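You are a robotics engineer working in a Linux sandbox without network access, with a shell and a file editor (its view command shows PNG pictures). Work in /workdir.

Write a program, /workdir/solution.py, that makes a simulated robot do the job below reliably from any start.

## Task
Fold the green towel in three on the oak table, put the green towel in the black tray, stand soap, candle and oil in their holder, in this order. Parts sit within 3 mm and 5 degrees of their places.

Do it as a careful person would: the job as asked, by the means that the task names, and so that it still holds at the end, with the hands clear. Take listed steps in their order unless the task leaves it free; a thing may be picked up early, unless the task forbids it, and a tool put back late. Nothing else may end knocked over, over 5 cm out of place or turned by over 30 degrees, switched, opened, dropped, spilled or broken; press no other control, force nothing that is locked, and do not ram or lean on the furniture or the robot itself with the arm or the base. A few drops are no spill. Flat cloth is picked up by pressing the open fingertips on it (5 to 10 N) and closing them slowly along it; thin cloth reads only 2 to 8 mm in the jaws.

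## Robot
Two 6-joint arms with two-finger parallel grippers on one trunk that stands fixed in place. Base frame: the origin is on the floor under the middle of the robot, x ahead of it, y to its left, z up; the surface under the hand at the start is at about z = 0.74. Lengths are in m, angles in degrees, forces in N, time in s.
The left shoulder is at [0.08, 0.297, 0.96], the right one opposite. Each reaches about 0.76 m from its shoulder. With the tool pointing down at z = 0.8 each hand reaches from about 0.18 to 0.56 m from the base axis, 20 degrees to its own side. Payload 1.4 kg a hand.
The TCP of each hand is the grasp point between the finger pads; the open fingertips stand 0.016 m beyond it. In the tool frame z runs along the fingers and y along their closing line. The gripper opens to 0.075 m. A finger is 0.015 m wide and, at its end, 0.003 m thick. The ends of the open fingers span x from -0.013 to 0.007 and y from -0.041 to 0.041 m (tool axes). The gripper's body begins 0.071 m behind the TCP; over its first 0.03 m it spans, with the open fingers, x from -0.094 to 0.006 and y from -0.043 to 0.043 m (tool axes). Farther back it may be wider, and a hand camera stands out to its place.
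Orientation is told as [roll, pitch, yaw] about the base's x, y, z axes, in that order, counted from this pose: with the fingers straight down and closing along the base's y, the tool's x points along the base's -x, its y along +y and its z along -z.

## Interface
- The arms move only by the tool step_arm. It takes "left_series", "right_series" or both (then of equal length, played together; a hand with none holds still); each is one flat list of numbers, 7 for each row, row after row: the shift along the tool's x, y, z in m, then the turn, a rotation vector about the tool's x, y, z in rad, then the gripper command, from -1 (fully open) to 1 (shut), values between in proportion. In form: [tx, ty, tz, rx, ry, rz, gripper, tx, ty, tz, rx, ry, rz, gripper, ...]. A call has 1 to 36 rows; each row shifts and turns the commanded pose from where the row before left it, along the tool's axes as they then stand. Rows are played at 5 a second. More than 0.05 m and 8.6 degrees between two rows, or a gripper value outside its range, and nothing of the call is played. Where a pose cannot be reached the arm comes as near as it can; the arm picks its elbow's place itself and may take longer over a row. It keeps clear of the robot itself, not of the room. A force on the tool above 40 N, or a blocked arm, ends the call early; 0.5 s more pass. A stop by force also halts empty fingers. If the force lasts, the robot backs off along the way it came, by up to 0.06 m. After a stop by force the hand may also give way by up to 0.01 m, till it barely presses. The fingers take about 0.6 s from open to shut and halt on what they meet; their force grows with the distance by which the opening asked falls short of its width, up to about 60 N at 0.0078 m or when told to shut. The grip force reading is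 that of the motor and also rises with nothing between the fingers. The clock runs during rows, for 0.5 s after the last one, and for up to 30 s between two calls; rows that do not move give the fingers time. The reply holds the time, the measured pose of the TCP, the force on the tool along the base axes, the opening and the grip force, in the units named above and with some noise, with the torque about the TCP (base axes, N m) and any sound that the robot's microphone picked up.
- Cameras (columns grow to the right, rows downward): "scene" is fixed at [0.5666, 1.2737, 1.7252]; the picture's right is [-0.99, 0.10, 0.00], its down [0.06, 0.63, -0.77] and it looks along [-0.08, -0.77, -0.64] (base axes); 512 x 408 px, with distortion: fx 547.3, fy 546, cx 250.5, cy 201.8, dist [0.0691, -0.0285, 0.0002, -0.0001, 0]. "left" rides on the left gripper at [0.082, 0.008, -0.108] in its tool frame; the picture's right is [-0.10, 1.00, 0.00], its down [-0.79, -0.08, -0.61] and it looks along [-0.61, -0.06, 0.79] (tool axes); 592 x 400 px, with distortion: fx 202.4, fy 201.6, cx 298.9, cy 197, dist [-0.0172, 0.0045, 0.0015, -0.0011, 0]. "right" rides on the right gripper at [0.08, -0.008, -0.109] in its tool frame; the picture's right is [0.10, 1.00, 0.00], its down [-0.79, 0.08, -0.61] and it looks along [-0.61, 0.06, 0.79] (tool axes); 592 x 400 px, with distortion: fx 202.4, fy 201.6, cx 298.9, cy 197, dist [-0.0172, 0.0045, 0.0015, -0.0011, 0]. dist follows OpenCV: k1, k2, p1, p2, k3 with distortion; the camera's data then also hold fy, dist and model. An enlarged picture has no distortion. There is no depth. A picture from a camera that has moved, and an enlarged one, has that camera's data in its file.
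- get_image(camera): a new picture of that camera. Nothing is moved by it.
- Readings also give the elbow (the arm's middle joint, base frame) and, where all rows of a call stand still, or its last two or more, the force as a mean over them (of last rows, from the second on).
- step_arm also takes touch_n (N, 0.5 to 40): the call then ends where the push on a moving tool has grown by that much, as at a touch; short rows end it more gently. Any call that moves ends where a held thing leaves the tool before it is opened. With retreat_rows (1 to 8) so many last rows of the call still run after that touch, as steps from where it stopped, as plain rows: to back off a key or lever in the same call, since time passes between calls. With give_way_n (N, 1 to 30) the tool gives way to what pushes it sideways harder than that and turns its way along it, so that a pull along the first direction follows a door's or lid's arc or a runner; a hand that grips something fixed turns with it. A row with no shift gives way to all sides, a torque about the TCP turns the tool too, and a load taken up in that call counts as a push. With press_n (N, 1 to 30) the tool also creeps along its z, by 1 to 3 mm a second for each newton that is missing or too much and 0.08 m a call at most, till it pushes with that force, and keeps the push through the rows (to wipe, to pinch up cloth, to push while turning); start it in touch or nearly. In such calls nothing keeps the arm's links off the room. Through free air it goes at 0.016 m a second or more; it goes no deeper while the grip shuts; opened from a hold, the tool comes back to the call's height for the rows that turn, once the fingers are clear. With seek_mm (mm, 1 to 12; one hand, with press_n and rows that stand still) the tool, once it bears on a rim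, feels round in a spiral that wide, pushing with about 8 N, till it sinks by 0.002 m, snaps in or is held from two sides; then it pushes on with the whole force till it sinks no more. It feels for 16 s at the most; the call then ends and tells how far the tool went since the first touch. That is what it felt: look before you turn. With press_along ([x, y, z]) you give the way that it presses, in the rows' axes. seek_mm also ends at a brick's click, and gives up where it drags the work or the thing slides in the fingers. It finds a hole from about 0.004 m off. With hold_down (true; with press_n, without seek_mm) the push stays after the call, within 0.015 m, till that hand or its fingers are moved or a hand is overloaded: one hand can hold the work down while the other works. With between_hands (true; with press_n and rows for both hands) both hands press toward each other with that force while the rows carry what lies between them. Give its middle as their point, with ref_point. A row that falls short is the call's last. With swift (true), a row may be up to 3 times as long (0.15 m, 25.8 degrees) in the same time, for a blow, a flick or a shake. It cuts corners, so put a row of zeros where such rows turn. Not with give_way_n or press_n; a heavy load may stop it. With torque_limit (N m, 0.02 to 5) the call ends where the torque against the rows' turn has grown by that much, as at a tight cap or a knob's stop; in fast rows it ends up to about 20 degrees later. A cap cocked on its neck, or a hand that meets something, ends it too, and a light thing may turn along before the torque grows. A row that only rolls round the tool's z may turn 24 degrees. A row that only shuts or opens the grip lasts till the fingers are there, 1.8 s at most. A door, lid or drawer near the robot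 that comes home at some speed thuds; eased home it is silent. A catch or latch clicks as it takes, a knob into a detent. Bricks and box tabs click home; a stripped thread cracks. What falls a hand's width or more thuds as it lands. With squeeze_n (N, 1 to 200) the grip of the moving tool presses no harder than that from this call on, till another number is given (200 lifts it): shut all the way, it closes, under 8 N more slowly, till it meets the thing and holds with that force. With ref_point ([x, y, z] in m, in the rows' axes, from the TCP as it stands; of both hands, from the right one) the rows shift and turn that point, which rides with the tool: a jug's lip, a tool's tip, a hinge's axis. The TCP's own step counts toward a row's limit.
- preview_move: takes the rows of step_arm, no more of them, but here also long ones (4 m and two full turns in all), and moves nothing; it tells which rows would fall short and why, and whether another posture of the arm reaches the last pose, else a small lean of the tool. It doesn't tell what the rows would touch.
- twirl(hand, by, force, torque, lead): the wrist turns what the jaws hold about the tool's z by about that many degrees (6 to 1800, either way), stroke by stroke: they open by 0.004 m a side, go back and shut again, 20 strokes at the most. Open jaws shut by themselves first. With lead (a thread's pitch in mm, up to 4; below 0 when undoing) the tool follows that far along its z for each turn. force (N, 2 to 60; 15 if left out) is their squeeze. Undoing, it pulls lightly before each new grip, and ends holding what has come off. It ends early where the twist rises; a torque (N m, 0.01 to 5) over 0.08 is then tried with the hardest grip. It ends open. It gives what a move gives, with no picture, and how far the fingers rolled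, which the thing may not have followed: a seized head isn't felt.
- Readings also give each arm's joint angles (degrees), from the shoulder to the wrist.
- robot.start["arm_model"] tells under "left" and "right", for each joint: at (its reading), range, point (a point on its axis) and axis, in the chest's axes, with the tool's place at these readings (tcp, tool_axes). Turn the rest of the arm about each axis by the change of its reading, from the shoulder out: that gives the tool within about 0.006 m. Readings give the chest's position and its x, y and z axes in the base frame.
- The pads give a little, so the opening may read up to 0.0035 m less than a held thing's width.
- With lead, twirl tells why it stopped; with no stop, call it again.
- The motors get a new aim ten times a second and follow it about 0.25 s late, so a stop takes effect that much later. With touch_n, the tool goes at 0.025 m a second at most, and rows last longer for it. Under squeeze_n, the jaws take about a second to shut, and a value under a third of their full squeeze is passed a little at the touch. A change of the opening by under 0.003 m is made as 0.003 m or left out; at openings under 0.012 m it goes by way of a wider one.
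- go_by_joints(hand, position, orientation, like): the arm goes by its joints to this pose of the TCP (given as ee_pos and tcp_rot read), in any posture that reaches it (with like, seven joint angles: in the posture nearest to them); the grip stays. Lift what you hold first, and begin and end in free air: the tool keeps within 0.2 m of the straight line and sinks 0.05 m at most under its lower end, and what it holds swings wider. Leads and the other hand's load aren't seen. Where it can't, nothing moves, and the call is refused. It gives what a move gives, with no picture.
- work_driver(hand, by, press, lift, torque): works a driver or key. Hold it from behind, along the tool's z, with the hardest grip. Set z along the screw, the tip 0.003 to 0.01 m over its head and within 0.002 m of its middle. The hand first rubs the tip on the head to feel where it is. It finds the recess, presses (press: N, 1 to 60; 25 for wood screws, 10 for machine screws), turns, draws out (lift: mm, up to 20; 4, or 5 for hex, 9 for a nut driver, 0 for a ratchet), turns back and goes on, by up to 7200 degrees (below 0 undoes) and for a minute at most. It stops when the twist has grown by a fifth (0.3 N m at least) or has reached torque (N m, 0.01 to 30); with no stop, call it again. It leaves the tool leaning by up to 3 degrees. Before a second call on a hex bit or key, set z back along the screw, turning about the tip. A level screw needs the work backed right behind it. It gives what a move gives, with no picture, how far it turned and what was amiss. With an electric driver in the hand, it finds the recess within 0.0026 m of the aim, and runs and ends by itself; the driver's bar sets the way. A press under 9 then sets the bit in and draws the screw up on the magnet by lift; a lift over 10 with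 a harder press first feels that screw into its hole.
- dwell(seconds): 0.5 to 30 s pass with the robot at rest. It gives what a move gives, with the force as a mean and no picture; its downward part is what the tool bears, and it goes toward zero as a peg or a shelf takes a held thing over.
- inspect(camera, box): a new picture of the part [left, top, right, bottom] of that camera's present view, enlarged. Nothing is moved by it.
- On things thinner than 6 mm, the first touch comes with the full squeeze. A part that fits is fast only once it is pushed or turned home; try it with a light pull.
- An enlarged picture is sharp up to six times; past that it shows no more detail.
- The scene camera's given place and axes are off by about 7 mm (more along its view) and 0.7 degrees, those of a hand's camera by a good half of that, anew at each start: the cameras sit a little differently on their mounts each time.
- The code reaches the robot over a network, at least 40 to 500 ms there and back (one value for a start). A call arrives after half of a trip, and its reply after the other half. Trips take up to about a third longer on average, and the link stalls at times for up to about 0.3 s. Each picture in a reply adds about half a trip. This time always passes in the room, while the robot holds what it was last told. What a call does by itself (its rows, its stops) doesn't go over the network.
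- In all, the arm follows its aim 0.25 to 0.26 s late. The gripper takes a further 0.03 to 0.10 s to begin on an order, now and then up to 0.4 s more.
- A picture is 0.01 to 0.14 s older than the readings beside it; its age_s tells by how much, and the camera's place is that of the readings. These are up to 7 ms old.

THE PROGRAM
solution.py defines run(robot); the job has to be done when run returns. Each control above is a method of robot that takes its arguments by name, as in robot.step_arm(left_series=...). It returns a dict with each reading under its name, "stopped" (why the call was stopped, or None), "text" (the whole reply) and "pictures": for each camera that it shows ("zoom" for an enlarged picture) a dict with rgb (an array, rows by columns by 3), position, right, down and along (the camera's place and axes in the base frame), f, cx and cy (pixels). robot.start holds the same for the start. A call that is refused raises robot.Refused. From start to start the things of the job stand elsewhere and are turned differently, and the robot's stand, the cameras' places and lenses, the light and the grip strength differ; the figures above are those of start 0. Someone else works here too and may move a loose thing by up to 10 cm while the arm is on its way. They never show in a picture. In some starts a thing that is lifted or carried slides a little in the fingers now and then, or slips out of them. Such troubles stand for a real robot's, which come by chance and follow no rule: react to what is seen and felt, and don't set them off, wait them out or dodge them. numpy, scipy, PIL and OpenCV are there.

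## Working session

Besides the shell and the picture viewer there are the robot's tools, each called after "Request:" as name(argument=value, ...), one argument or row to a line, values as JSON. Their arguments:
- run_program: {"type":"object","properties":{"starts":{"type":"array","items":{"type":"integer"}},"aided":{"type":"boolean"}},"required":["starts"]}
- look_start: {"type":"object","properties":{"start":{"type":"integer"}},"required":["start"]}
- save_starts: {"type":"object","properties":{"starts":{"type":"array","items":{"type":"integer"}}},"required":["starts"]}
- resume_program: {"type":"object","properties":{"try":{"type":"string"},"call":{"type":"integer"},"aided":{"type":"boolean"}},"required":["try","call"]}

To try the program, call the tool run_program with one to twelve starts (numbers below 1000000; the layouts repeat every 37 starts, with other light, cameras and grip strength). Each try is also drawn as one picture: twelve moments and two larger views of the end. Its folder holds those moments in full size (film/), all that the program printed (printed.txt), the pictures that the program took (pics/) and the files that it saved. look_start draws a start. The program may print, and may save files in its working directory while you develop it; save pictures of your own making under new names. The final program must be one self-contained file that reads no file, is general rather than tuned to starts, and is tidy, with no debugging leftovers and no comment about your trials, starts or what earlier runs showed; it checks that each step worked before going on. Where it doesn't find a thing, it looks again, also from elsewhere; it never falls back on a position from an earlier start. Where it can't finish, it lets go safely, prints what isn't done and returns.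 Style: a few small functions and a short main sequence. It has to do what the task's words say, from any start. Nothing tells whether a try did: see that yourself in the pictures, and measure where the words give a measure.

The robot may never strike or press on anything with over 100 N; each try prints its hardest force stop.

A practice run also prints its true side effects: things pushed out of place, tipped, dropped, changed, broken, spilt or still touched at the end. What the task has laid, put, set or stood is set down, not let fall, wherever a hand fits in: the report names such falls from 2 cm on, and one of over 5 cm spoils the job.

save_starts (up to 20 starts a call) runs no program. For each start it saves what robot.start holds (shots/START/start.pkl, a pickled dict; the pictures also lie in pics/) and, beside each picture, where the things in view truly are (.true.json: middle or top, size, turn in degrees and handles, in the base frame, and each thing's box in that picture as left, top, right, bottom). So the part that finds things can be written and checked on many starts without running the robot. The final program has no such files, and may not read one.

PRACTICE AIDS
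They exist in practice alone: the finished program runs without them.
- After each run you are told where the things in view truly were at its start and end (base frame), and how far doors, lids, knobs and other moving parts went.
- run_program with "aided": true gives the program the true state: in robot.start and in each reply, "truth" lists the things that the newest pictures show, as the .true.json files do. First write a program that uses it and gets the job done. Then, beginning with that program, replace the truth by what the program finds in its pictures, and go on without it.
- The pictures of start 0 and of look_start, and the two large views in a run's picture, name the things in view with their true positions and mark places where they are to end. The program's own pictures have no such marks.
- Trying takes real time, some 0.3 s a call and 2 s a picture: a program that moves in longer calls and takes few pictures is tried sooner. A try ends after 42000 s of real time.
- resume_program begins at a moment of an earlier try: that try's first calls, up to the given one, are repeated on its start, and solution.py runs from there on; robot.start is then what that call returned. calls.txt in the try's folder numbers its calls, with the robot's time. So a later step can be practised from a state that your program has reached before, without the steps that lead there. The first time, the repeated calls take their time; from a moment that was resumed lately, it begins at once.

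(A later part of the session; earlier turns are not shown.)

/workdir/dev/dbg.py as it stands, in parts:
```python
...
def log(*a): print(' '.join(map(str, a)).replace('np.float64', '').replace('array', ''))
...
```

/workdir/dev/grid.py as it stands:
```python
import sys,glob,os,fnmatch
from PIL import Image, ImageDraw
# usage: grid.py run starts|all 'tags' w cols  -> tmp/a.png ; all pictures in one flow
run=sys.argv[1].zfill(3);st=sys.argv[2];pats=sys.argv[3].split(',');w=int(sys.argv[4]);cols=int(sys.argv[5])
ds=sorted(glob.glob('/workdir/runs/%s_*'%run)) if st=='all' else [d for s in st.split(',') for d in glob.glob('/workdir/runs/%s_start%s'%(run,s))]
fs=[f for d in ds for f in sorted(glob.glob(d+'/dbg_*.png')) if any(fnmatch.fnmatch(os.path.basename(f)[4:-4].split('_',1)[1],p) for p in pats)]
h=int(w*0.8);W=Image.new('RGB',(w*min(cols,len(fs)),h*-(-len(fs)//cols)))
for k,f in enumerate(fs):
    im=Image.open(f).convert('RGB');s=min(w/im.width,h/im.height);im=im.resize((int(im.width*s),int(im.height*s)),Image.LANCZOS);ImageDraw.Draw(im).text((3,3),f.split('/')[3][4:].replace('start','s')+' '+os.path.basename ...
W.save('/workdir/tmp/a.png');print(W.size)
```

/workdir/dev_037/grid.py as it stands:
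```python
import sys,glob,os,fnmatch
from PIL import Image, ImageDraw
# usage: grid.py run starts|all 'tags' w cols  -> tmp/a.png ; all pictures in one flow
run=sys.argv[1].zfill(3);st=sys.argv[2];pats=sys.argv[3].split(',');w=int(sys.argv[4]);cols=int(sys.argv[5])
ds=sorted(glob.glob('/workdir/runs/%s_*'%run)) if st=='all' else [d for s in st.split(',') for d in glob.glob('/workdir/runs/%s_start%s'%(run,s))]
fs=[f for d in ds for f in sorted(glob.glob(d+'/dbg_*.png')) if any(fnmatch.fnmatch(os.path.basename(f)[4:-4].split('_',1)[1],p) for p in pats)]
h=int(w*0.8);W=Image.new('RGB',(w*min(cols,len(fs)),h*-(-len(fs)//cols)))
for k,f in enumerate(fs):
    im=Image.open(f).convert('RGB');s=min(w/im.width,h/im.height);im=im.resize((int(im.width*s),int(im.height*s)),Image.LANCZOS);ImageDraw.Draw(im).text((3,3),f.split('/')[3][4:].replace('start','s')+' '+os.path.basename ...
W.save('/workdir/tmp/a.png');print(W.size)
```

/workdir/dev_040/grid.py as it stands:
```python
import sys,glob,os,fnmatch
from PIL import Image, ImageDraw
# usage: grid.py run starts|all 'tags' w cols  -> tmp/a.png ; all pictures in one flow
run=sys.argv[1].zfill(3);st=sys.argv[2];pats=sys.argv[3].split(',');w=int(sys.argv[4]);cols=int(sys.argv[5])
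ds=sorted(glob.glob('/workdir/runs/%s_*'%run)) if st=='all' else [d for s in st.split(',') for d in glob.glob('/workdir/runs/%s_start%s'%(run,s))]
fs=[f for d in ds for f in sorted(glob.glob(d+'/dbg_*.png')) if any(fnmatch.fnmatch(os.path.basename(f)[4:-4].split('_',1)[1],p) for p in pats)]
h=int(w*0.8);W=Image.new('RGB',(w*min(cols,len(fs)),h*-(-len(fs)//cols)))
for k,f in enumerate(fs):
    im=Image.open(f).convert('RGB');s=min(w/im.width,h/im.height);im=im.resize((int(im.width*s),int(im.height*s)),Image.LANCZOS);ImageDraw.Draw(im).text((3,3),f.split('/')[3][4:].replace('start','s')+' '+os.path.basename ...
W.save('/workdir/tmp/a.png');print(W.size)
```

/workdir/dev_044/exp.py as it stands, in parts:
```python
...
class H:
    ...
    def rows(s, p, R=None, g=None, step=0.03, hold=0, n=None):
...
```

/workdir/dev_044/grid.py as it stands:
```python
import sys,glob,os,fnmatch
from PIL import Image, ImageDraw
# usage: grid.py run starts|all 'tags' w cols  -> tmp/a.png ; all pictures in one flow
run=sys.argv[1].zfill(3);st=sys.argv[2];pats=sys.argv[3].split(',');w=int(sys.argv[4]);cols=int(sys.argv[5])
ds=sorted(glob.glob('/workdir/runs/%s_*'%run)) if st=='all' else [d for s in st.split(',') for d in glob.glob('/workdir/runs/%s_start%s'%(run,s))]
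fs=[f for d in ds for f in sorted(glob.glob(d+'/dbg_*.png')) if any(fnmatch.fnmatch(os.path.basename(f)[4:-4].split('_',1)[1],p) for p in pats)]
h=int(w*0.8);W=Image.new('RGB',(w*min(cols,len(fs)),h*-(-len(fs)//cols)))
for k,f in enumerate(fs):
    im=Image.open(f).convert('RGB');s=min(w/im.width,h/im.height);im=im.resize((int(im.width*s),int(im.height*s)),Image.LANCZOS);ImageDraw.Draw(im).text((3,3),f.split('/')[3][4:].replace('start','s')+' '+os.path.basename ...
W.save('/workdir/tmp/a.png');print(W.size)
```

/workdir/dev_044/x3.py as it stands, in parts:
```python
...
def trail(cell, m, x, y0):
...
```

Request:
run_program(
  starts=[65,204,209,5319,207,208,201,17,7,34,300,301],
  aided=true,
)

```text
start 65: the program ran to its end; ended at 923 s after 560 calls; force stops 0; side effects: none; picture: runs/049_start65/film.png
truly, at the start (base frame, m): green towel middle [0.514, -0.077, 0.768], its own corners [[0.439, 0.024, 0.748], [0.53, -0.015, 0.743], [0.614, -0.188, 0.743], [0.525, -0.015, 0.761]], 18% lying open; oak table top [0.535, -0.08, 0.74], turned 90.0 degrees; guest tray top [0.5, -0.436, 0.745], turned -100.0 degrees; stone holder middle [0.47, 0.228, 0.755], turned 43.0 degrees; guest soap middle [0.278, 0.403, 0.77], turned -136.0 degrees; votive candle middle [0.386, 0.372, 0.767], turned -126.0 degrees; bath oil middle [0.314, 0.278, 0.782], turned 146.0 degrees
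truly, at the end (base frame, m): green towel middle [0.493, -0.444, 0.754], its own corners [[0.363, -0.353, 0.756], [0.652, -0.42, 0.757], [0.645, -0.538, 0.761], [0.352, -0.503, 0.772]], 37% lying open; oak table top [0.535, -0.08, 0.74], turned 90.0 degrees; guest tray top [0.5, -0.436, 0.745], turned -100.0 degrees; stone holder middle [0.47, 0.228, 0.755], turned 43.0 degrees; guest soap middle [0.446, 0.254, 0.786], turned -137.0 degrees; votive candle middle [0.464, 0.193, 0.783], turned -156.0 degrees; bath oil middle [0.508, 0.235, 0.798], turned 163.0 degrees

start 204: the program ran to its end; ended at 867 s after 597 calls; force stops 0; side effects: none; picture: runs/049_start204/film.png
truly, at the start (base frame, m): green towel middle [0.542, 0.024, 0.771], its own corners [[0.433, 0.098, 0.744], [0.535, 0.091, 0.743], [0.67, -0.049, 0.743], [0.543, 0.086, 0.761]], 18% lying open; guest tray top [0.411, -0.373, 0.745], turned -69.0 degrees; stone holder middle [0.498, 0.361, 0.755], turned 26.0 degrees; guest soap middle [0.306, 0.487, 0.77], turned 32.0 degrees; votive candle middle [0.403, 0.526, 0.767], turned 161.0 degrees; bath oil middle [0.297, 0.278, 0.782], turned 68.0 degrees; black tray middle [0.411, -0.373, 0.751], turned -69.0 degrees
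truly, at the end (base frame, m): green towel middle [0.398, -0.333, 0.759], its own corners [[0.55, -0.287, 0.752], [0.313, -0.457, 0.754], [0.243, -0.333, 0.761], [0.516, -0.235, 0.748]], 30% lying open; oak table top [0.535, 0.02, 0.74], turned 90.0 degrees; guest tray top [0.411, -0.373, 0.745], turned -69.0 degrees; stone holder middle [0.498, 0.361, 0.755], turned 26.0 degrees; guest soap middle [0.483, 0.393, 0.786], turned 26.0 degrees; votive candle middle [0.482, 0.331, 0.783], turned -158.0 degrees; bath oil middle [0.297, 0.278, 0.782], turned 68.0 degrees

start 209: the program ran to its end; ended at 879 s after 665 calls; force stops 0; side effects: none; picture: runs/049_start209/film.png
truly, at the start (base frame, m): green towel middle [0.46, 0.047, 0.766], its own corners [[0.345, 0.109, 0.748], [0.44, 0.112, 0.743], [0.586, -0.03, 0.743], [0.456, 0.113, 0.747]], 20% lying open; oak table top [0.485, 0.07, 0.74], turned 90.0 degrees; guest tray top [0.352, -0.344, 0.745], turned -95.0 degrees; stone holder middle [0.45, 0.545, 0.755], turned 66.0 degrees; guest soap middle [0.367, 0.377, 0.77], turned -162.0 degrees; votive candle middle [0.289, 0.521, 0.767], turned 123.0 degrees; bath oil middle [0.2, 0.476, 0.782], turned 176.0 degrees; black tray middle [0.352, -0.344, 0.751], turned -95.0 degrees
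truly, at the end (base frame, m): green towel middle [0.346, -0.357, 0.757], its own corners [[0.207, -0.325, 0.762], [0.496, -0.314, 0.754], [0.502, -0.419, 0.756], [0.211, -0.422, 0.769]], 33% lying open; oak table top [0.485, 0.07, 0.74], turned 90.0 degrees; guest tray top [0.352, -0.344, 0.745], turned -95.0 degrees; stone holder middle [0.45, 0.545, 0.755], turned 66.0 degrees; guest soap middle [0.418, 0.56, 0.786], turned -115.0 degrees; votive candle middle [0.457, 0.512, 0.783], turned -169.0 degrees; bath oil middle [0.2, 0.476, 0.782], turned 176.0 degrees

start 5319: the program ran to its end; ended at 731 s after 474 calls; force stops 0; side effects: none; picture: runs/049_start5319/film.png
truly, at the start (base frame, m): green towel middle [0.514, -0.077, 0.768], its own corners [[0.439, 0.024, 0.748], [0.53, -0.015, 0.743], [0.614, -0.188, 0.743], [0.525, -0.015, 0.761]], 18% lying open; guest tray top [0.5, -0.436, 0.745], turned -100.0 degrees; stone holder middle [0.47, 0.228, 0.755], turned 43.0 degrees; guest soap middle [0.278, 0.403, 0.77], turned -136.0 degrees; votive candle middle [0.387, 0.372, 0.767], turned -126.0 degrees; bath oil middle [0.314, 0.278, 0.782], turned 146.0 degrees; black tray middle [0.5, -0.436, 0.751], turned -100.0 degrees
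truly, at the end (base frame, m): green towel middle [0.499, -0.438, 0.755], its own corners [[0.365, -0.35, 0.757], [0.655, -0.411, 0.756], [0.649, -0.53, 0.761], [0.359, -0.5, 0.774]], 36% lying open; guest tray top [0.5, -0.436, 0.745], turned -100.0 degrees; stone holder middle [0.47, 0.228, 0.755], turned 43.0 degrees; guest soap middle [0.446, 0.254, 0.786], turned -137.0 degrees; votive candle middle [0.463, 0.193, 0.783], turned -156.0 degrees; bath oil middle [0.508, 0.235, 0.798], turned 164.0 degrees

start 207: the program ran to its end; ended at 685 s after 421 calls; force stops 0; side effects: none; picture: runs/049_start207/film.png
truly, at the start (base frame, m): green towel middle [0.53, -0.266, 0.769], its own corners [[0.424, -0.198, 0.745], [0.516, -0.21, 0.743], [0.641, -0.357, 0.745], [0.522, -0.209, 0.743]], 20% lying open; oak table top [0.585, -0.23, 0.74], turned 90.0 degrees; guest tray top [0.541, -0.504, 0.745], turned -101.0 degrees; stone holder middle [0.58, 0.238, 0.755], turned -51.0 degrees; guest soap middle [0.315, 0.177, 0.77], turned 5.0 degrees; votive candle middle [0.385, 0.124, 0.767], turned -1.0 degrees; bath oil middle [0.49, 0.075, 0.782], turned -47.0 degrees; black pebble middle [0.41, 0.631, 0.748], turned -93.0 degrees; red pebble middle [0.495, 0.638, 0.749], turned -95.0 degrees; grey pebble middle [0.411, 0.774, 0.749], turned -86.0 degrees; candle cup middle [0.58, 0.63, 0.746], turned 90.0 degrees
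truly, at the end (base frame, m): green towel middle [0.54, -0.516, 0.754], its own corners [[0.419, -0.42, 0.756], [0.705, -0.501, 0.756], [0.684, -0.615, 0.774], [0.393, -0.571, 0.777]], 36% lying open; oak table top [0.585, -0.23, 0.74], turned 90.0 degrees; guest tray top [0.541, -0.504, 0.745], turned -101.0 degrees; stone holder middle [0.58, 0.238, 0.755], turned -51.0 degrees; guest soap middle [0.609, 0.26, 0.786], turned -51.0 degrees; votive candle middle [0.547, 0.247, 0.783], turned 21.0 degrees; bath oil middle [0.585, 0.199, 0.798], turned 54.0 degrees

start 208: the program ran to its end; ended at 821 s after 402 calls; force stops 0; side effects: none; picture: runs/049_start208/film.png
truly, at the start (base frame, m): green towel middle [0.461, -0.379, 0.766], its own corners [[0.346, -0.324, 0.747], [0.449, -0.325, 0.743], [0.585, -0.444, 0.744], [0.461, -0.332, 0.743]], 21% lying open; oak table top [0.485, -0.33, 0.74], turned 90.0 degrees; guest tray top [0.418, -0.668, 0.745], turned -106.0 degrees; stone holder middle [0.507, -0.05, 0.755], turned -3.0 degrees; guest soap middle [0.316, 0.039, 0.77], turned 68.0 degrees; votive candle middle [0.264, -0.177, 0.767], turned 121.0 degrees; bath oil middle [0.334, -0.046, 0.782], turned 57.0 degrees; black pebble middle [0.309, 0.531, 0.748], turned -93.0 degrees; red pebble middle [0.395, 0.538, 0.749], turned -95.0 degrees; candle cup middle [0.48, 0.53, 0.746], turned 90.0 degrees; candle cup middle [0.48, 0.61, 0.746], turned 90.0 degrees; grey pebble middle [0.31, 0.674, 0.749], turned -86.0 degrees; white pebble middle [0.394, 0.685, 0.748], turned -84.0 degrees; tea light middle [0.555, 0.61, 0.748], turned 90.0 degrees; yellow pebble middle [0.48, 0.706, 0.748], turned -88.0 degrees
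truly, at the end (base frame, m): green towel middle [0.286, -0.125, 0.765], its own corners [[0.209, -0.245, 0.746], [0.273, -0.01, 0.749], [0.394, -0.247, 0.743], [0.304, -0.09, 0.776]], 25% lying open; oak table top [0.485, -0.33, 0.74], turned 90.0 degrees; guest tray top [0.418, -0.668, 0.745], turned -106.0 degrees; stone holder middle [0.507, -0.05, 0.755], turned -3.0 degrees; guest soap middle [0.509, -0.015, 0.786], turned 177.0 degrees; votive candle middle [0.477, -0.07, 0.783], turned 115.0 degrees; bath oil middle [0.539, -0.072, 0.798], turned 18.0 degrees

start 201: the program ran to its end; ended at 449 s after 299 calls; force stops 0; side effects: none; picture: runs/049_start201/film.png
truly, at the start (base frame, m): green towel middle [0.402, -0.013, 0.768], its own corners [[0.291, 0.049, 0.747], [0.392, 0.048, 0.742], [0.529, -0.086, 0.743], [0.395, 0.051, 0.764]], 18% lying open; guest tray top [0.415, -0.427, 0.745], turned -93.0 degrees; stone holder middle [0.621, 0.27, 0.755], turned 11.0 degrees; guest soap middle [0.254, 0.446, 0.77], turned -29.0 degrees; votive candle middle [0.433, 0.455, 0.767], turned -173.0 degrees; bath oil middle [0.279, 0.336, 0.782], turned -2.0 degrees
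truly, at the end (base frame, m): green towel middle [0.414, -0.394, 0.759], its own corners [[0.562, -0.443, 0.753], [0.274, -0.462, 0.756], [0.29, -0.309, 0.768], [0.573, -0.349, 0.748]], 33% lying open; oak table top [0.485, -0.03, 0.74], turned 90.0 degrees; stone holder middle [0.622, 0.27, 0.755], turned 11.0 degrees; guest soap middle [0.615, 0.305, 0.786], turned 11.0 degrees; votive candle middle [0.599, 0.244, 0.783], turned 171.0 degrees; bath oil middle [0.658, 0.256, 0.798], turned 74.0 degrees

start 17: the program ran to its end; ended at 493 s after 259 calls; force stops 0; side effects: none; picture: runs/049_start17/film.png
truly, at the start (base frame, m): green towel middle [0.509, -0.192, 0.771], its own corners [[0.441, -0.078, 0.748], [0.54, -0.146, 0.743], [0.574, -0.326, 0.743], [0.541, -0.136, 0.757]], 17% lying open; oak table top [0.585, -0.13, 0.74], turned 90.0 degrees; guest tray top [0.572, -0.509, 0.745], turned -79.0 degrees; stone holder middle [0.49, 0.367, 0.755], turned -29.0 degrees; guest soap middle [0.589, 0.128, 0.77], turned -51.0 degrees; votive candle middle [0.346, 0.417, 0.767], turned -59.0 degrees; bath oil middle [0.381, 0.166, 0.782], turned 119.0 degrees
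truly, at the end (base frame, m): green towel middle [0.587, -0.524, 0.754], its own corners [[0.44, -0.472, 0.754], [0.735, -0.455, 0.752], [0.748, -0.581, 0.778], [0.46, -0.624, 0.77]], 36% lying open; oak table top [0.585, -0.13, 0.74], turned 90.0 degrees; guest tray top [0.572, -0.509, 0.745], turned -79.0 degrees; stone holder middle [0.49, 0.367, 0.755], turned -29.0 degrees; guest soap middle [0.506, 0.398, 0.786], turned -29.0 degrees; votive candle middle [0.455, 0.363, 0.783], turned -59.0 degrees; bath oil middle [0.509, 0.334, 0.798], turned 63.0 degrees

start 7: the program ran to its end; ended at 540 s after 306 calls; force stops 0; side effects: none; picture: runs/049_start7/film.png
truly, at the start (base frame, m): green towel middle [0.499, -0.104, 0.767], its own corners [[0.389, -0.048, 0.748], [0.488, -0.049, 0.743], [0.633, -0.169, 0.743], [0.49, -0.038, 0.743]], 20% lying open; oak table top [0.535, -0.08, 0.74], turned 90.0 degrees; guest tray top [0.41, -0.38, 0.745], turned -78.0 degrees; stone holder middle [0.416, 0.319, 0.755], turned 80.0 degrees; guest soap middle [0.458, 0.11, 0.77], turned 178.0 degrees; votive candle middle [0.263, 0.16, 0.767], turned 29.0 degrees; bath oil middle [0.318, 0.295, 0.782], turned 87.0 degrees; black tray middle [0.41, -0.38, 0.751], turned -78.0 degrees
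truly, at the end (base frame, m): green towel middle [0.399, -0.347, 0.757], its own corners [[0.303, -0.455, 0.755], [0.557, -0.337, 0.75], [0.532, -0.239, 0.765], [0.255, -0.314, 0.77]], 34% lying open; oak table top [0.535, -0.08, 0.74], turned 90.0 degrees; guest tray top [0.41, -0.38, 0.745], turned -78.0 degrees; stone holder middle [0.416, 0.319, 0.755], turned 80.0 degrees; guest soap middle [0.381, 0.325, 0.786], turned -100.0 degrees; votive candle middle [0.432, 0.288, 0.783], turned -1.0 degrees; bath oil middle [0.442, 0.348, 0.798], turned 144.0 degrees

start 34: the program ran to its end; ended at 413 s after 263 calls; force stops 0; side effects: none; picture: runs/049_start34/film.png
truly, at the start (base frame, m): green towel middle [0.496, -0.226, 0.766], its own corners [[0.381, -0.168, 0.749], [0.489, -0.171, 0.743], [0.604, -0.307, 0.75], [0.5, -0.17, 0.749]], 21% lying open; oak table top [0.585, -0.28, 0.74], turned 90.0 degrees; guest tray top [0.549, -0.621, 0.745], turned -78.0 degrees; stone holder middle [0.512, 0.023, 0.755], turned 0.0 degrees; guest soap middle [0.346, 0.041, 0.77], turned -14.0 degrees; votive candle middle [0.409, 0.149, 0.767], turned 152.0 degrees; bath oil middle [0.396, -0.034, 0.782], turned -89.0 degrees; black pebble middle [0.41, 0.581, 0.748], turned -93.0 degrees; red pebble middle [0.495, 0.588, 0.749], turned -95.0 degrees; candle cup middle [0.58, 0.58, 0.746], turned 90.0 degrees; grey pebble middle [0.411, 0.724, 0.749], turned -86.0 degrees; candle cup middle [0.58, 0.66, 0.746], turned 90.0 degrees; white pebble middle [0.494, 0.735, 0.748], turned -84.0 degrees
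truly, at the end (base frame, m): green towel middle [0.544, -0.607, 0.758], its own corners [[0.682, -0.619, 0.754], [0.415, -0.695, 0.757], [0.399, -0.566, 0.771], [0.689, -0.518, 0.757]], 33% lying open; oak table top [0.585, -0.28, 0.74], turned 90.0 degrees; guest tray top [0.549, -0.621, 0.745], turned -78.0 degrees; stone holder middle [0.512, 0.023, 0.755], turned 0.0 degrees; guest soap middle [0.513, 0.058, 0.786], turned -1.0 degrees; votive candle middle [0.484, 0.002, 0.783], turned 120.0 degrees; bath oil middle [0.545, 0.003, 0.798], turned 155.0 degrees

start 300: the program ran to its end; ended at 574 s after 361 calls; force stops 0; side effects: none; picture: runs/049_start300/film.png
truly, at the start (base frame, m): green towel middle [0.45, -0.233, 0.769], its own corners [[0.353, -0.155, 0.745], [0.444, -0.173, 0.743], [0.565, -0.335, 0.743], [0.446, -0.179, 0.75]], 18% lying open; guest tray top [0.391, -0.51, 0.745], turned -76.0 degrees; stone holder middle [0.61, 0.078, 0.755], turned 145.0 degrees; guest soap middle [0.4, 0.297, 0.77], turned -114.0 degrees; votive candle middle [0.356, 0.04, 0.767], turned -137.0 degrees; bath oil middle [0.227, 0.203, 0.782], turned -74.0 degrees; black tray middle [0.391, -0.51, 0.751], turned -76.0 degrees
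truly, at the end (base frame, m): green towel middle [0.39, -0.505, 0.755], its own corners [[0.256, -0.608, 0.757], [0.543, -0.533, 0.754], [0.533, -0.402, 0.748], [0.249, -0.456, 0.768]], 35% lying open; oak table top [0.485, -0.23, 0.74], turned 90.0 degrees; guest tray top [0.391, -0.51, 0.745], turned -76.0 degrees; stone holder middle [0.611, 0.078, 0.755], turned 145.0 degrees; guest soap middle [0.591, 0.048, 0.786], turned 145.0 degrees; votive candle middle [0.646, 0.078, 0.783], turned 179.0 degrees; bath oil middle [0.596, 0.114, 0.798], turned -73.0 degrees; black pebble middle [0.31, 0.631, 0.748], turned -93.0 degrees

start 301: the program ran to its end; ended at 499 s after 312 calls; force stops 0; side effects: none; picture: runs/049_start301/film.png
truly, at the start (base frame, m): green towel middle [0.397, -0.396, 0.767], its own corners [[0.334, -0.284, 0.748], [0.423, -0.357, 0.743], [0.445, -0.537, 0.747], [0.429, -0.342, 0.748]], 21% lying open; oak table top [0.485, -0.33, 0.74], turned 90.0 degrees; guest tray top [0.355, -0.763, 0.745], turned -83.0 degrees; stone holder middle [0.618, -0.02, 0.755], turned 7.0 degrees; guest soap middle [0.258, 0.164, 0.77], turned -63.0 degrees; votive candle middle [0.42, 0.029, 0.767], turned 154.0 degrees; bath oil middle [0.253, 0.029, 0.782], turned 84.0 degrees; black pebble middle [0.31, 0.531, 0.748], turned -93.0 degrees; red pebble middle [0.395, 0.538, 0.749], turned -95.0 degrees; candle cup middle [0.48, 0.53, 0.746], turned 90.0 degrees; candle cup middle [0.48, 0.61, 0.746], turned 90.0 degrees; grey pebble middle [0.311, 0.674, 0.749], turned -86.0 degrees; white pebble middle [0.394, 0.685, 0.748], turned -84.0 degrees; tea light middle [0.555, 0.61, 0.748], turned 90.0 degrees; yellow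 pebble middle [0.48, 0.706, 0.748], turned -88.0 degrees
truly, at the end (base frame, m): green towel middle [0.359, -0.756, 0.757], its own corners [[0.497, -0.775, 0.753], [0.217, -0.827, 0.755], [0.215, -0.688, 0.76], [0.51, -0.679, 0.763]], 33% lying open; oak table top [0.485, -0.33, 0.74], turned 90.0 degrees; guest tray top [0.355, -0.763, 0.745], turned -83.0 degrees; stone holder middle [0.619, -0.02, 0.755], turned 7.0 degrees; guest soap middle [0.615, 0.016, 0.786], turned -173.0 degrees; votive candle middle [0.594, -0.043, 0.783], turned -172.0 degrees; bath oil middle [0.655, -0.036, 0.798], turned 96.0 degrees; black pebble middle [0.31, 0.531, 0.748], turned -93.0 degrees; grey pebble middle [0.311, 0.674, 0.749], turned -86.0 degrees
```

```bash
cd /workdir; for d in runs/049*; do echo "== ${d##*start}"; grep -E '^(FAILED|misfit|FLAP|Traceback)' $d/log.txt | sed "s/\['.*, '\(.*\)'\]/\1/" | uniq -c | sed 's/^ *1 //; s/^ *//' | tr '\n' ';' | cut -c1-600; echo; done; grep -h '^find oil' runs/049_start20[49]/log.txt | head -24 | tr '\n' ';'
```

```text
== 17
FLAP 0.255;

== 201
misfit 0.5012259257839564 [4, 1, 0, 1];FLAP 0.261;

== 204
misfit 0.6428055510951662 [5, 2, 0, 2];FLAP 0.233;FAILED the candle is not where it was pick;5 FAILED the holder is not to be seen find;

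== 207
misfit 0.386259871484981 [1, 1, 1, 0];FLAP 0.134;FAILED the towel does not lie open peg_third;FLAP 0.264;

== 208
misfit 0.41175945398245434 [3, 1, 1, 1];FLAP 0.145;FAILED no second corner of the towel lies open flap_tip;FLAP 0.144;FAILED the towel does not lie flat peg_third;2 FAILED a corner of the towel is out of reach aim;

== 209
misfit 0.5606473477888054 [1, 1, 1, 1];FLAP 0.268;6 FAILED the holder is not to be seen find;

== 300
misfit 0.4223725466996226 [4, 1, 1, 2];FLAP 0.236;

== 301
misfit 0.39018037374817466 [2, 2, 0, 2];FLAP 0.233;

== 34
FLAP 0.217;FAILED a move was stopped: stopped in row 7 (left hand): the held thing left the tool; the commanded pose is now the measured one move;

== 5319
misfit 0.5025987495683553 [3, 2, 1, 1];FLAP 0.134;FAILED no second corner of the towel lies open flap_tip;FLAP 0.273;

== 65
misfit 0.49504445272989644 [4, 2, 1, 1];FLAP 0.248;3 FAILED the holder is not to be seen find;

== 7
FLAP 0.104;FAILED no second corner of the towel lies open flap_tip;FLAP 0.241;

find oil scene 0.74 1.0;find oil scene 0.78 1.0;find oil scene 0.77 1.0;find oil scene 0.78 1.0;find oil scene 0.75 1.0;find oil scene 0.77 1.0;find oil scene 0.8 1.0;find oil scene 0.71 1.0;find oil scene 0.75 1.0;find oil scene 0.77 1.0;find oil scene 0.77 1.0;find oil scene 0.82 1.0;find oil scene 0.84 1.0;find oil scene 0.73 1.0;find oil scene 0.79 1.0;find oil scene 0.83 1.0;find oil scene 0.82 1.0;find oil scene 0.76 1.0;find oil scene 0.79 1.0;find oil scene 0.81 1.0;
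```

```bash
cd /workdir; cat > dev/rows.py <<'EOF'
import sys,glob,os,fnmatch
from PIL import Image, ImageDraw
# usage: rows.py run starts 'tags' w cols [skip] -> one row per start
run=sys.argv[1].zfill(3);pats=sys.argv[3].split(',');w=int(sys.argv[4]);cols=int(sys.argv[5]);skip=int(sys.argv[6]) if sys.argv[6:] else 0
ds=sorted(glob.glob('/workdir/runs/%s_*'%run)) if sys.argv[2]=='all' else [d for s in sys.argv[2].split(',') for d in glob.glob('/workdir/runs/%s_start%s'%(run,s))]
h=int(w*0.85);W=Image.new('RGB',(w*cols,h*len(ds)))
for r,d in enumerate(ds):
  fs=[f for f in sorted(glob.glob(d+'/dbg_*.png'),key=lambda f:int(os.path.basename(f).split('_')[1])) if any(fnmatch.fnmatch(os.path.basename(f)[4:-4].split('_',1)[1],p) for p in pats)][skip:skip+cols]
  for k,f in enumerate(fs):
    im=Image.open(f).convert('RGB');s=min(w/im.width,h/im.height);im=im.resize((int(im.width*s),int(im.height*s)),Image.LANCZOS);ImageDraw.Draw(im).text((3,3),d.split('start')[1]+' '+os.path.basename(f)[4:-4],fill=(255,255,0));W.paste(im,(w*k,h*r))
W.save('/workdir/tmp/a.png');print(W.size)
EOF
python dev/rows.py 49 207,208,5319,7,201 heap,trail,close,diag,flaps 255 6; for s in 207 208 5319 7 201 17 300 301; do echo $s $(grep -E '^(P |S |END|FLAP|SLIDE)' runs/049_start$s/log.txt | sed '/^FLAP/q' | tr '\n' ';'); done
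```

```text
(1530, 1080)
207 SLIDE right [ 0.541 -0.244] [0.41 0.05] 0.029;P r 0 3.7 t 4 w 15 r:c2@45;END [0.39 0.03] -112 0.28 [ 6 -5 -22];P l 0 3.5 t 0 w -60 l:c0@40 r:c2@53;S 490 l:c1@118 r:c2@38;FLAP 0.134;
208 SLIDE right [ 0.459 -0.381] [ 0.312 -0.104] 0.026;P r 0 4.6 t 0 w 0 r:c2@40;END [ 0.29 -0.12] -114 0.4 [ -4 -7 -14];P l 0 6.2 t 0 w -45 l:c0@29 r:c2@40;S 521 l:c0@30 r:c2@40;FLAP 0.145;
5319 SLIDE right [ 0.509 -0.066] [0.39 0.03] 0.036;P r 0 4.8 t 4 w 0 r:c2@30;END [0.42 0.04] -99 0.29 [ 5 -3 0];P l 0 7.8 t 0 w -45 l:c1@45 r:c2@27;S 443 l:c1@32 r:c2@26;FLAP 0.134;
7 SLIDE right [ 0.5 -0.087] [0.39 0.06] 0.028;P r 0 4.3 t 8 w -15 r:c2@43;END [0.38 0.03] -109 0.35 [ -4 -8 -12];P l 0 8.4 t 0 w -45 l:c0@35 r:c2@40;S 501 l:c0@33 r:c2@38;FLAP 0.104;
201 SLIDE right [ 0.406 -0.006] [0.39 0.04] 0.028;P r 0 2.4 t 0 w -45 r:c2@27;END [0.43 0.06] -110 0.28 [ 0 -4 1];P l 0 3.3 t 0 w -60 l:c1@30 r:c2@42;S 461 l:c1@32 r:c2@32;FLAP 0.261;
17 SLIDE right [ 0.522 -0.21 ] [0.43 0.06] 0.037;P r 0 6.7 t 0 w 0 r:c2@31;END [0.47 0.1 ] -117 0.25 [-1 -1 1];P l 0 5.7 t 0 w -45 l:c1@34 r:c2@30;S 429 l:c1@31 r:c2@24;FLAP 0.255;
300 SLIDE right [ 0.449 -0.234] [ 0.336 -0.068] 0.031;P r 0 4.0 t 0 w -15 r:c2@37;END [ 0.29 -0.07] -97 0.31 [ 8 -7 -23];P l 0 6.8 t 0 w -45 l:c0@26 r:c2@40;S 531 l:c0@24 r:c2@37;FLAP 0.236;
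301 SLIDE right [ 0.39 -0.389] [ 0.312 -0.094] 0.028;P r 0 7.2 t 0 w -15 r:c2@25;END [ 0.37 -0.11] -119 0.3 [-2 3 1];P l 0 3.9 t 12 w -45 l:c1@24 r:c2@25;S 445 l:c1@27 r:c2@24;FLAP 0.233;
```

View /workdir/tmp/a.png

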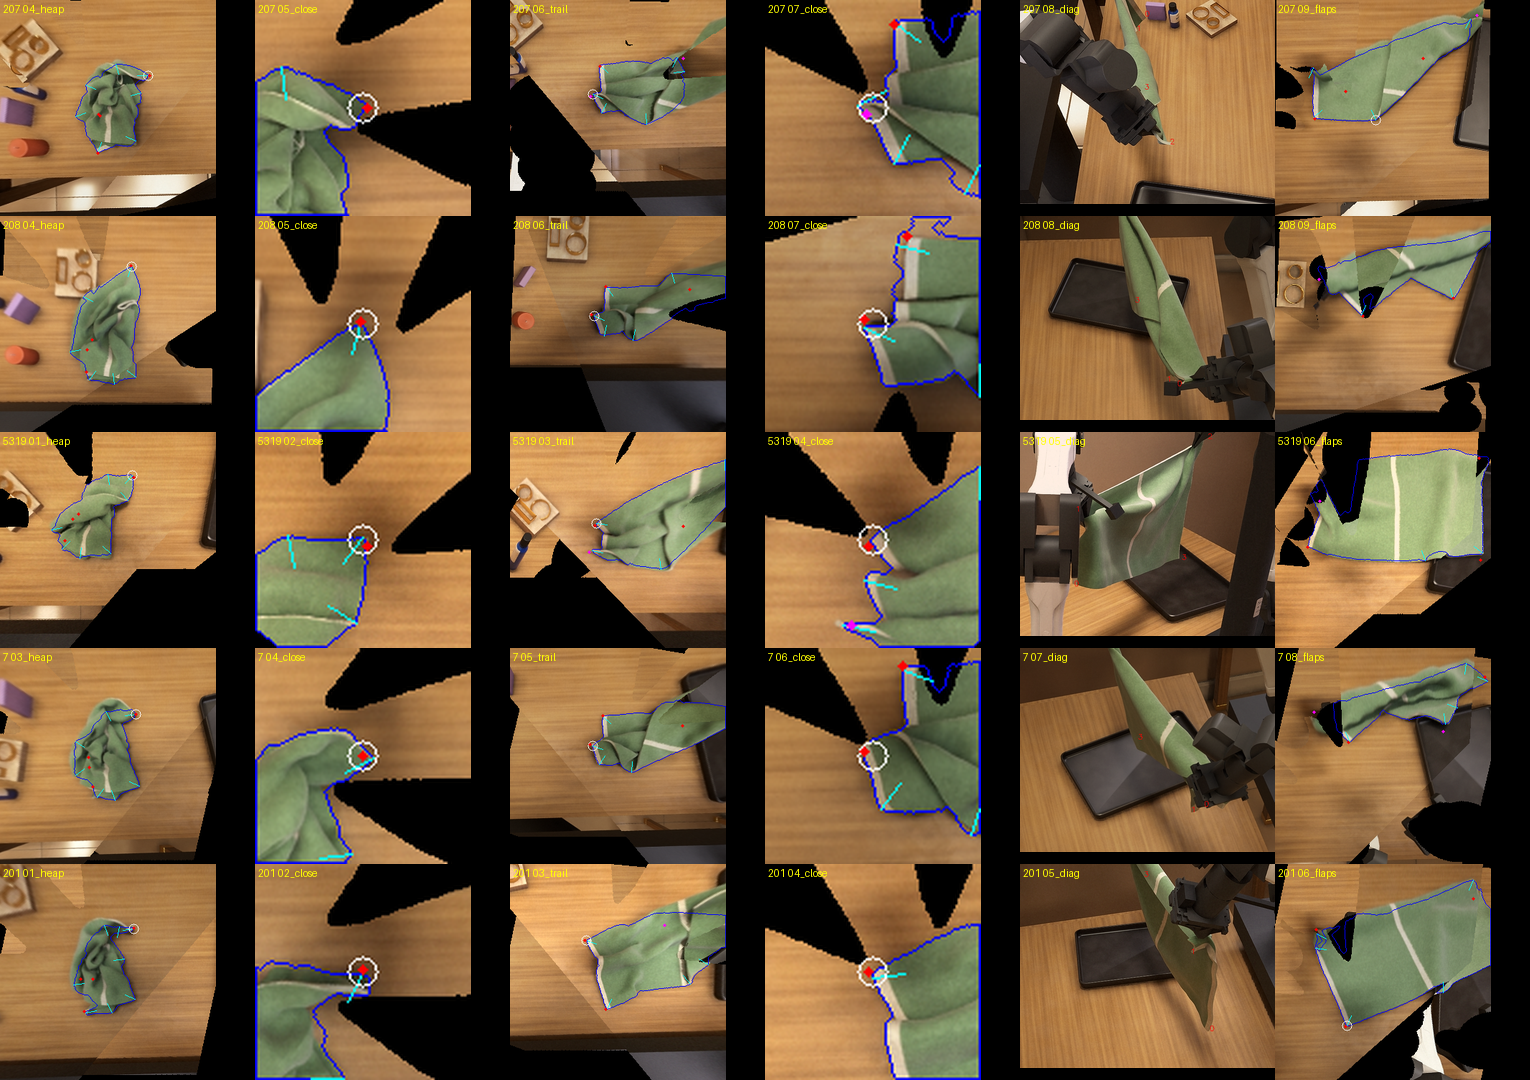

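```bash
cd /workdir; cat > dev/t49.py <<'EOF'
import glob,os,re
from PIL import Image, ImageDraw
fs=[sorted(glob.glob(d+'/dbg_*trail.png'))[0] for d in sorted(glob.glob('runs/03[456]*')+glob.glob('runs/04[09]*')) if glob.glob(d+'/dbg_*trail.png')]
w,h,cols=170,150,9;W=Image.new('RGB',(w*cols,h*-(-len(fs)//cols)))
for k,f in enumerate(fs):
    im=Image.open(f).convert('RGB').crop((70,50,280,235)).resize((w,h),Image.LANCZOS);t=open(os.path.dirname(f)+'/log.txt').read();m=re.search(r'^FLAP (\S+)',t,re.M)
    ImageDraw.Draw(im).text((3,3),f.split('/')[1].replace('_start','s')+' '+(m.group(1) if m else ''),fill=(255,255,0));W.paste(im,(w*(k%cols),h*(k//cols)))
W.save('tmp/a.png');print(W.size)
EOF
python dev/t49.py
```

```text
(1530, 1050)
```

View /workdir/tmp/a.png

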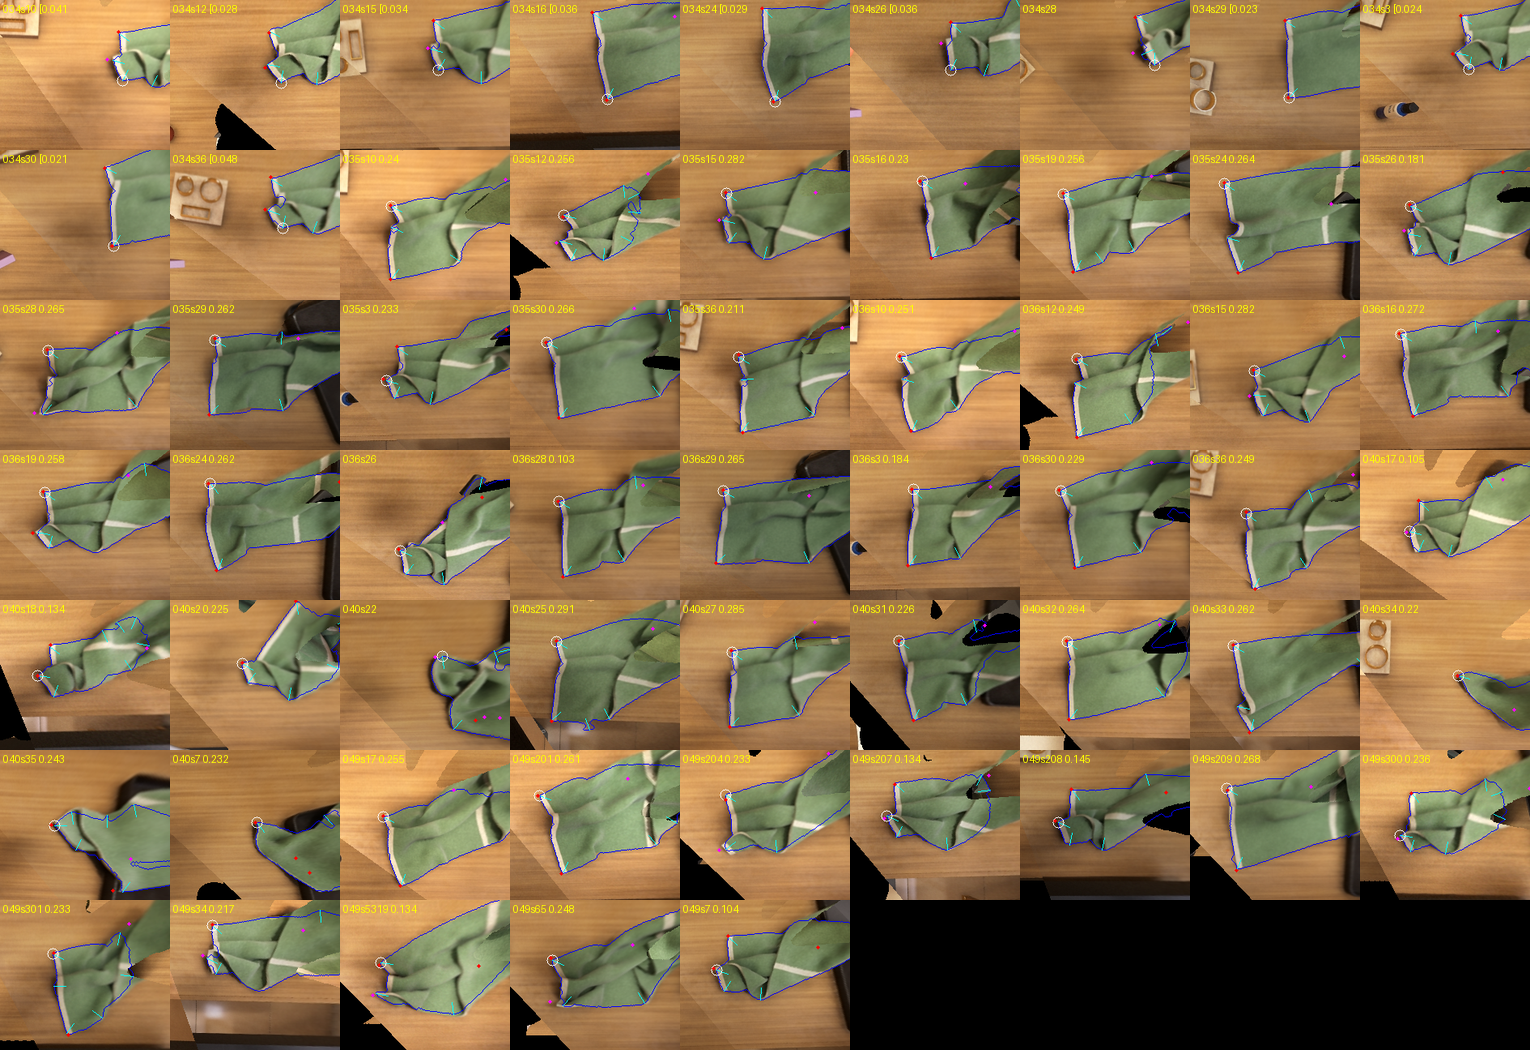

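```bash
cd /workdir; python dev/grid.py 49 208 heap,trail,flaps,hang,open,fail 220 7;  grep -E '^(P |S |END|FLAP|SLIDE|FAILED|LANE|STRIPE)' runs/049_start208/log.txt | cut -c1-150
```

```text
(1540, 528)
LANE [ 0.3  -0.27] 0
SLIDE right [ 0.459 -0.381] [ 0.312 -0.104] 0.026
P r 0 4.6 t 0 w 0 r:c2@40
END [ 0.29 -0.12] -114 0.4 [ -4  -7 -14]
P l 0 6.2 t 0 w -45 l:c0@29 r:c2@40
S 521 l:c0@30 r:c2@40
FLAP 0.145
FAILED no second corner of the towel lies open ['do_towel', 'fold_towel', 'spread_out', 'take_short_edge', 'flap_tip']
SLIDE right [ 0.543 -0.386] [ 0.312 -0.104] 0.022
SLIDE right [ 0.369 -0.169] [ 0.312 -0.104] 0.025
P r 0 7.0 t 0 w -15 r:c2@28
END [0.41 0.03] -95 0.18 [ -1 -10 -14]
P l 0 7.7 t 28 w -60 l:c0@38 r:c2@25
S 524 l:c0@39 r:c2@24
FLAP 0.144
P r 0 0.0 t 4 w 45 l:c0@36
P r 1 3.5 t 0 w 45 l:c0@36 r:c1@19
S 155 l:c0@34 r:c1@17
S 163 l:c0@33 r:c1@56
STRIPE [0.194 0.   ] 1 [ 0.07  -0.122  0.082 -0.13 ] [[51, -110, 3], [295, -141, 3], [-53, 110, 5], [269, 76, 3]]
FAILED the towel does not lie flat ['do_towel', 'fold_towel', 'peg_third']
SLIDE right [ 0.474 -0.295] [ 0.312 -0.104] 0.023
SLIDE right [ 0.374 -0.177] [ 0.312 -0.104] 0.023
P r 0 4.3 t 0 w 0 r:c2@36
END [ 0.37 -0.33] -163 0.39 [115  55   1]
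FAILED a corner of the towel is out of reach ['do_towel', 'fold_towel', 'spread_out', 'take_short_edge', 'pinch_tip', 'aim']
P r 0 4.3 t 0 w 0 r:c2@38
END [ 0.41 -0.19] -105 0.42 [ 13  49 -15]
FAILED a corner of the towel is out of reach ['do_towel', 'fold_towel', 'spread_out', 'take_short_edge', 'pinch_tip', 'aim']
```

View /workdir/tmp/a.png

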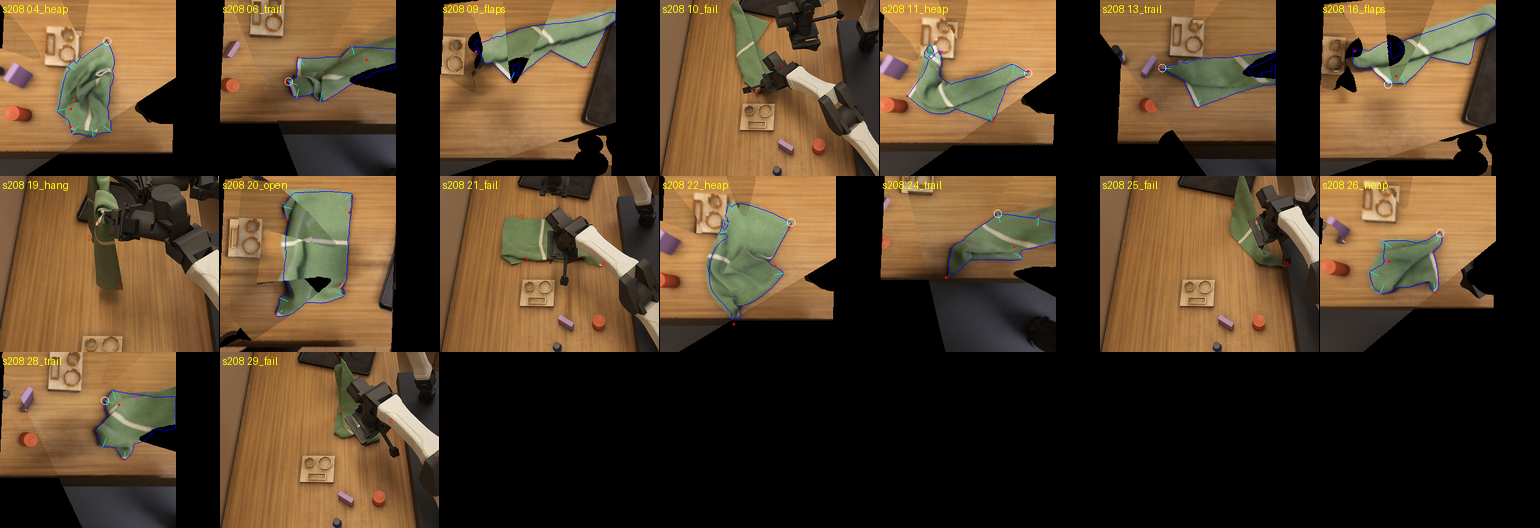

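```bash
cd /workdir; python dev/rows.py 49 201,204,7,209,300 pack,scoop,end,over,tray,side 250 6; for d in runs/049*; do echo ${d##*start} $(grep -E '^(OVER|END [0-9]|TRAY )' $d/log.txt | sed 's/OVER [^ ]* [^ ]*//; s/(\[\[.*\]\],//' | tr '\n' ';'); done
```

```text
(1500, 1060)
17 END 13.2 right; 65 0 1; 65 0 0; 45 0 0; 55 0 0; 55 -5 0; 50 -10 0;TRAY [0.315 0.191] 0.92 0.0 0.36, 0.778) [18. 12.];
201 END 11.1 left; 45 0 0; 45 0 0; 45 0 0; 45 0 0; 45 0 0; 30 0 0;TRAY [0.325 0.162] 0.86 0.0 0.33, 0.786) [-33. -3.];
204 END 10.8 left; 45 0 0; 45 0 0; 45 0 0; 45 0 0; 45 0 0; 40 0 0;TRAY [0.341 0.17 ] 0.76 0.0 0.3, 0.782) [-42. 2.];
207 END 11.5 right; 65 0 0; 60 0 0; 45 0 0; 45 0 0; 45 0 0; 45 0 0;TRAY [0.32 0.178] 0.9 0.0 0.36, 0.777) [12. 1.];
208
209 END 10.2 right; 45 0 0; 45 0 0; 45 0 0; 40 0 0; 10 0 0; 0 0 0;TRAY [0.34 0.168] 0.82 0.0 0.33, 0.78) [13. -5.];
300 END 7.0 left; 45 0 0; 45 0 0; 45 0 0; 45 0 0; 45 0 0; 45 0 0;TRAY [0.311 0.175] 0.91 0.0 0.35, 0.772) [-5. 0.];
301 END 12.5 left; 75 -10 0; 70 -10 0; 70 -5 0; 60 -5 0; 50 -5 0; 45 -10 0;TRAY [0.32 0.173] 0.88 0.0 0.33, 0.785) [-6. 5.];
34 END 11.2 left; 80 -10 1; 80 -5 1; 65 -5 0; 45 0 0; 45 0 0; 45 0 0;TRAY [0.32 0.175] 0.87 0.0 0.33, 0.79) [-15. -2.];
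5319 END 11.0 right; 50 0 0; 45 0 0; 45 0 0; 45 0 0; 45 0 0; 30 0 0;TRAY [0.323 0.175] 0.9 0.0 0.36, 0.775) [ 2. -1.];
65 END 10.9 right; 45 0 0; 45 0 0; 45 0 0; 45 0 0; 40 0 0; 30 0 0;TRAY [0.324 0.176] 0.91 0.0 0.37, 0.772) [ 9. -6.];
7 END 11.8 left; 45 0 0; 45 0 0; 45 0 0; 45 0 0; 45 0 0; 35 0 0;TRAY [0.337 0.168] 0.82 0.0 0.34, 0.783) [-35. -4.];
```

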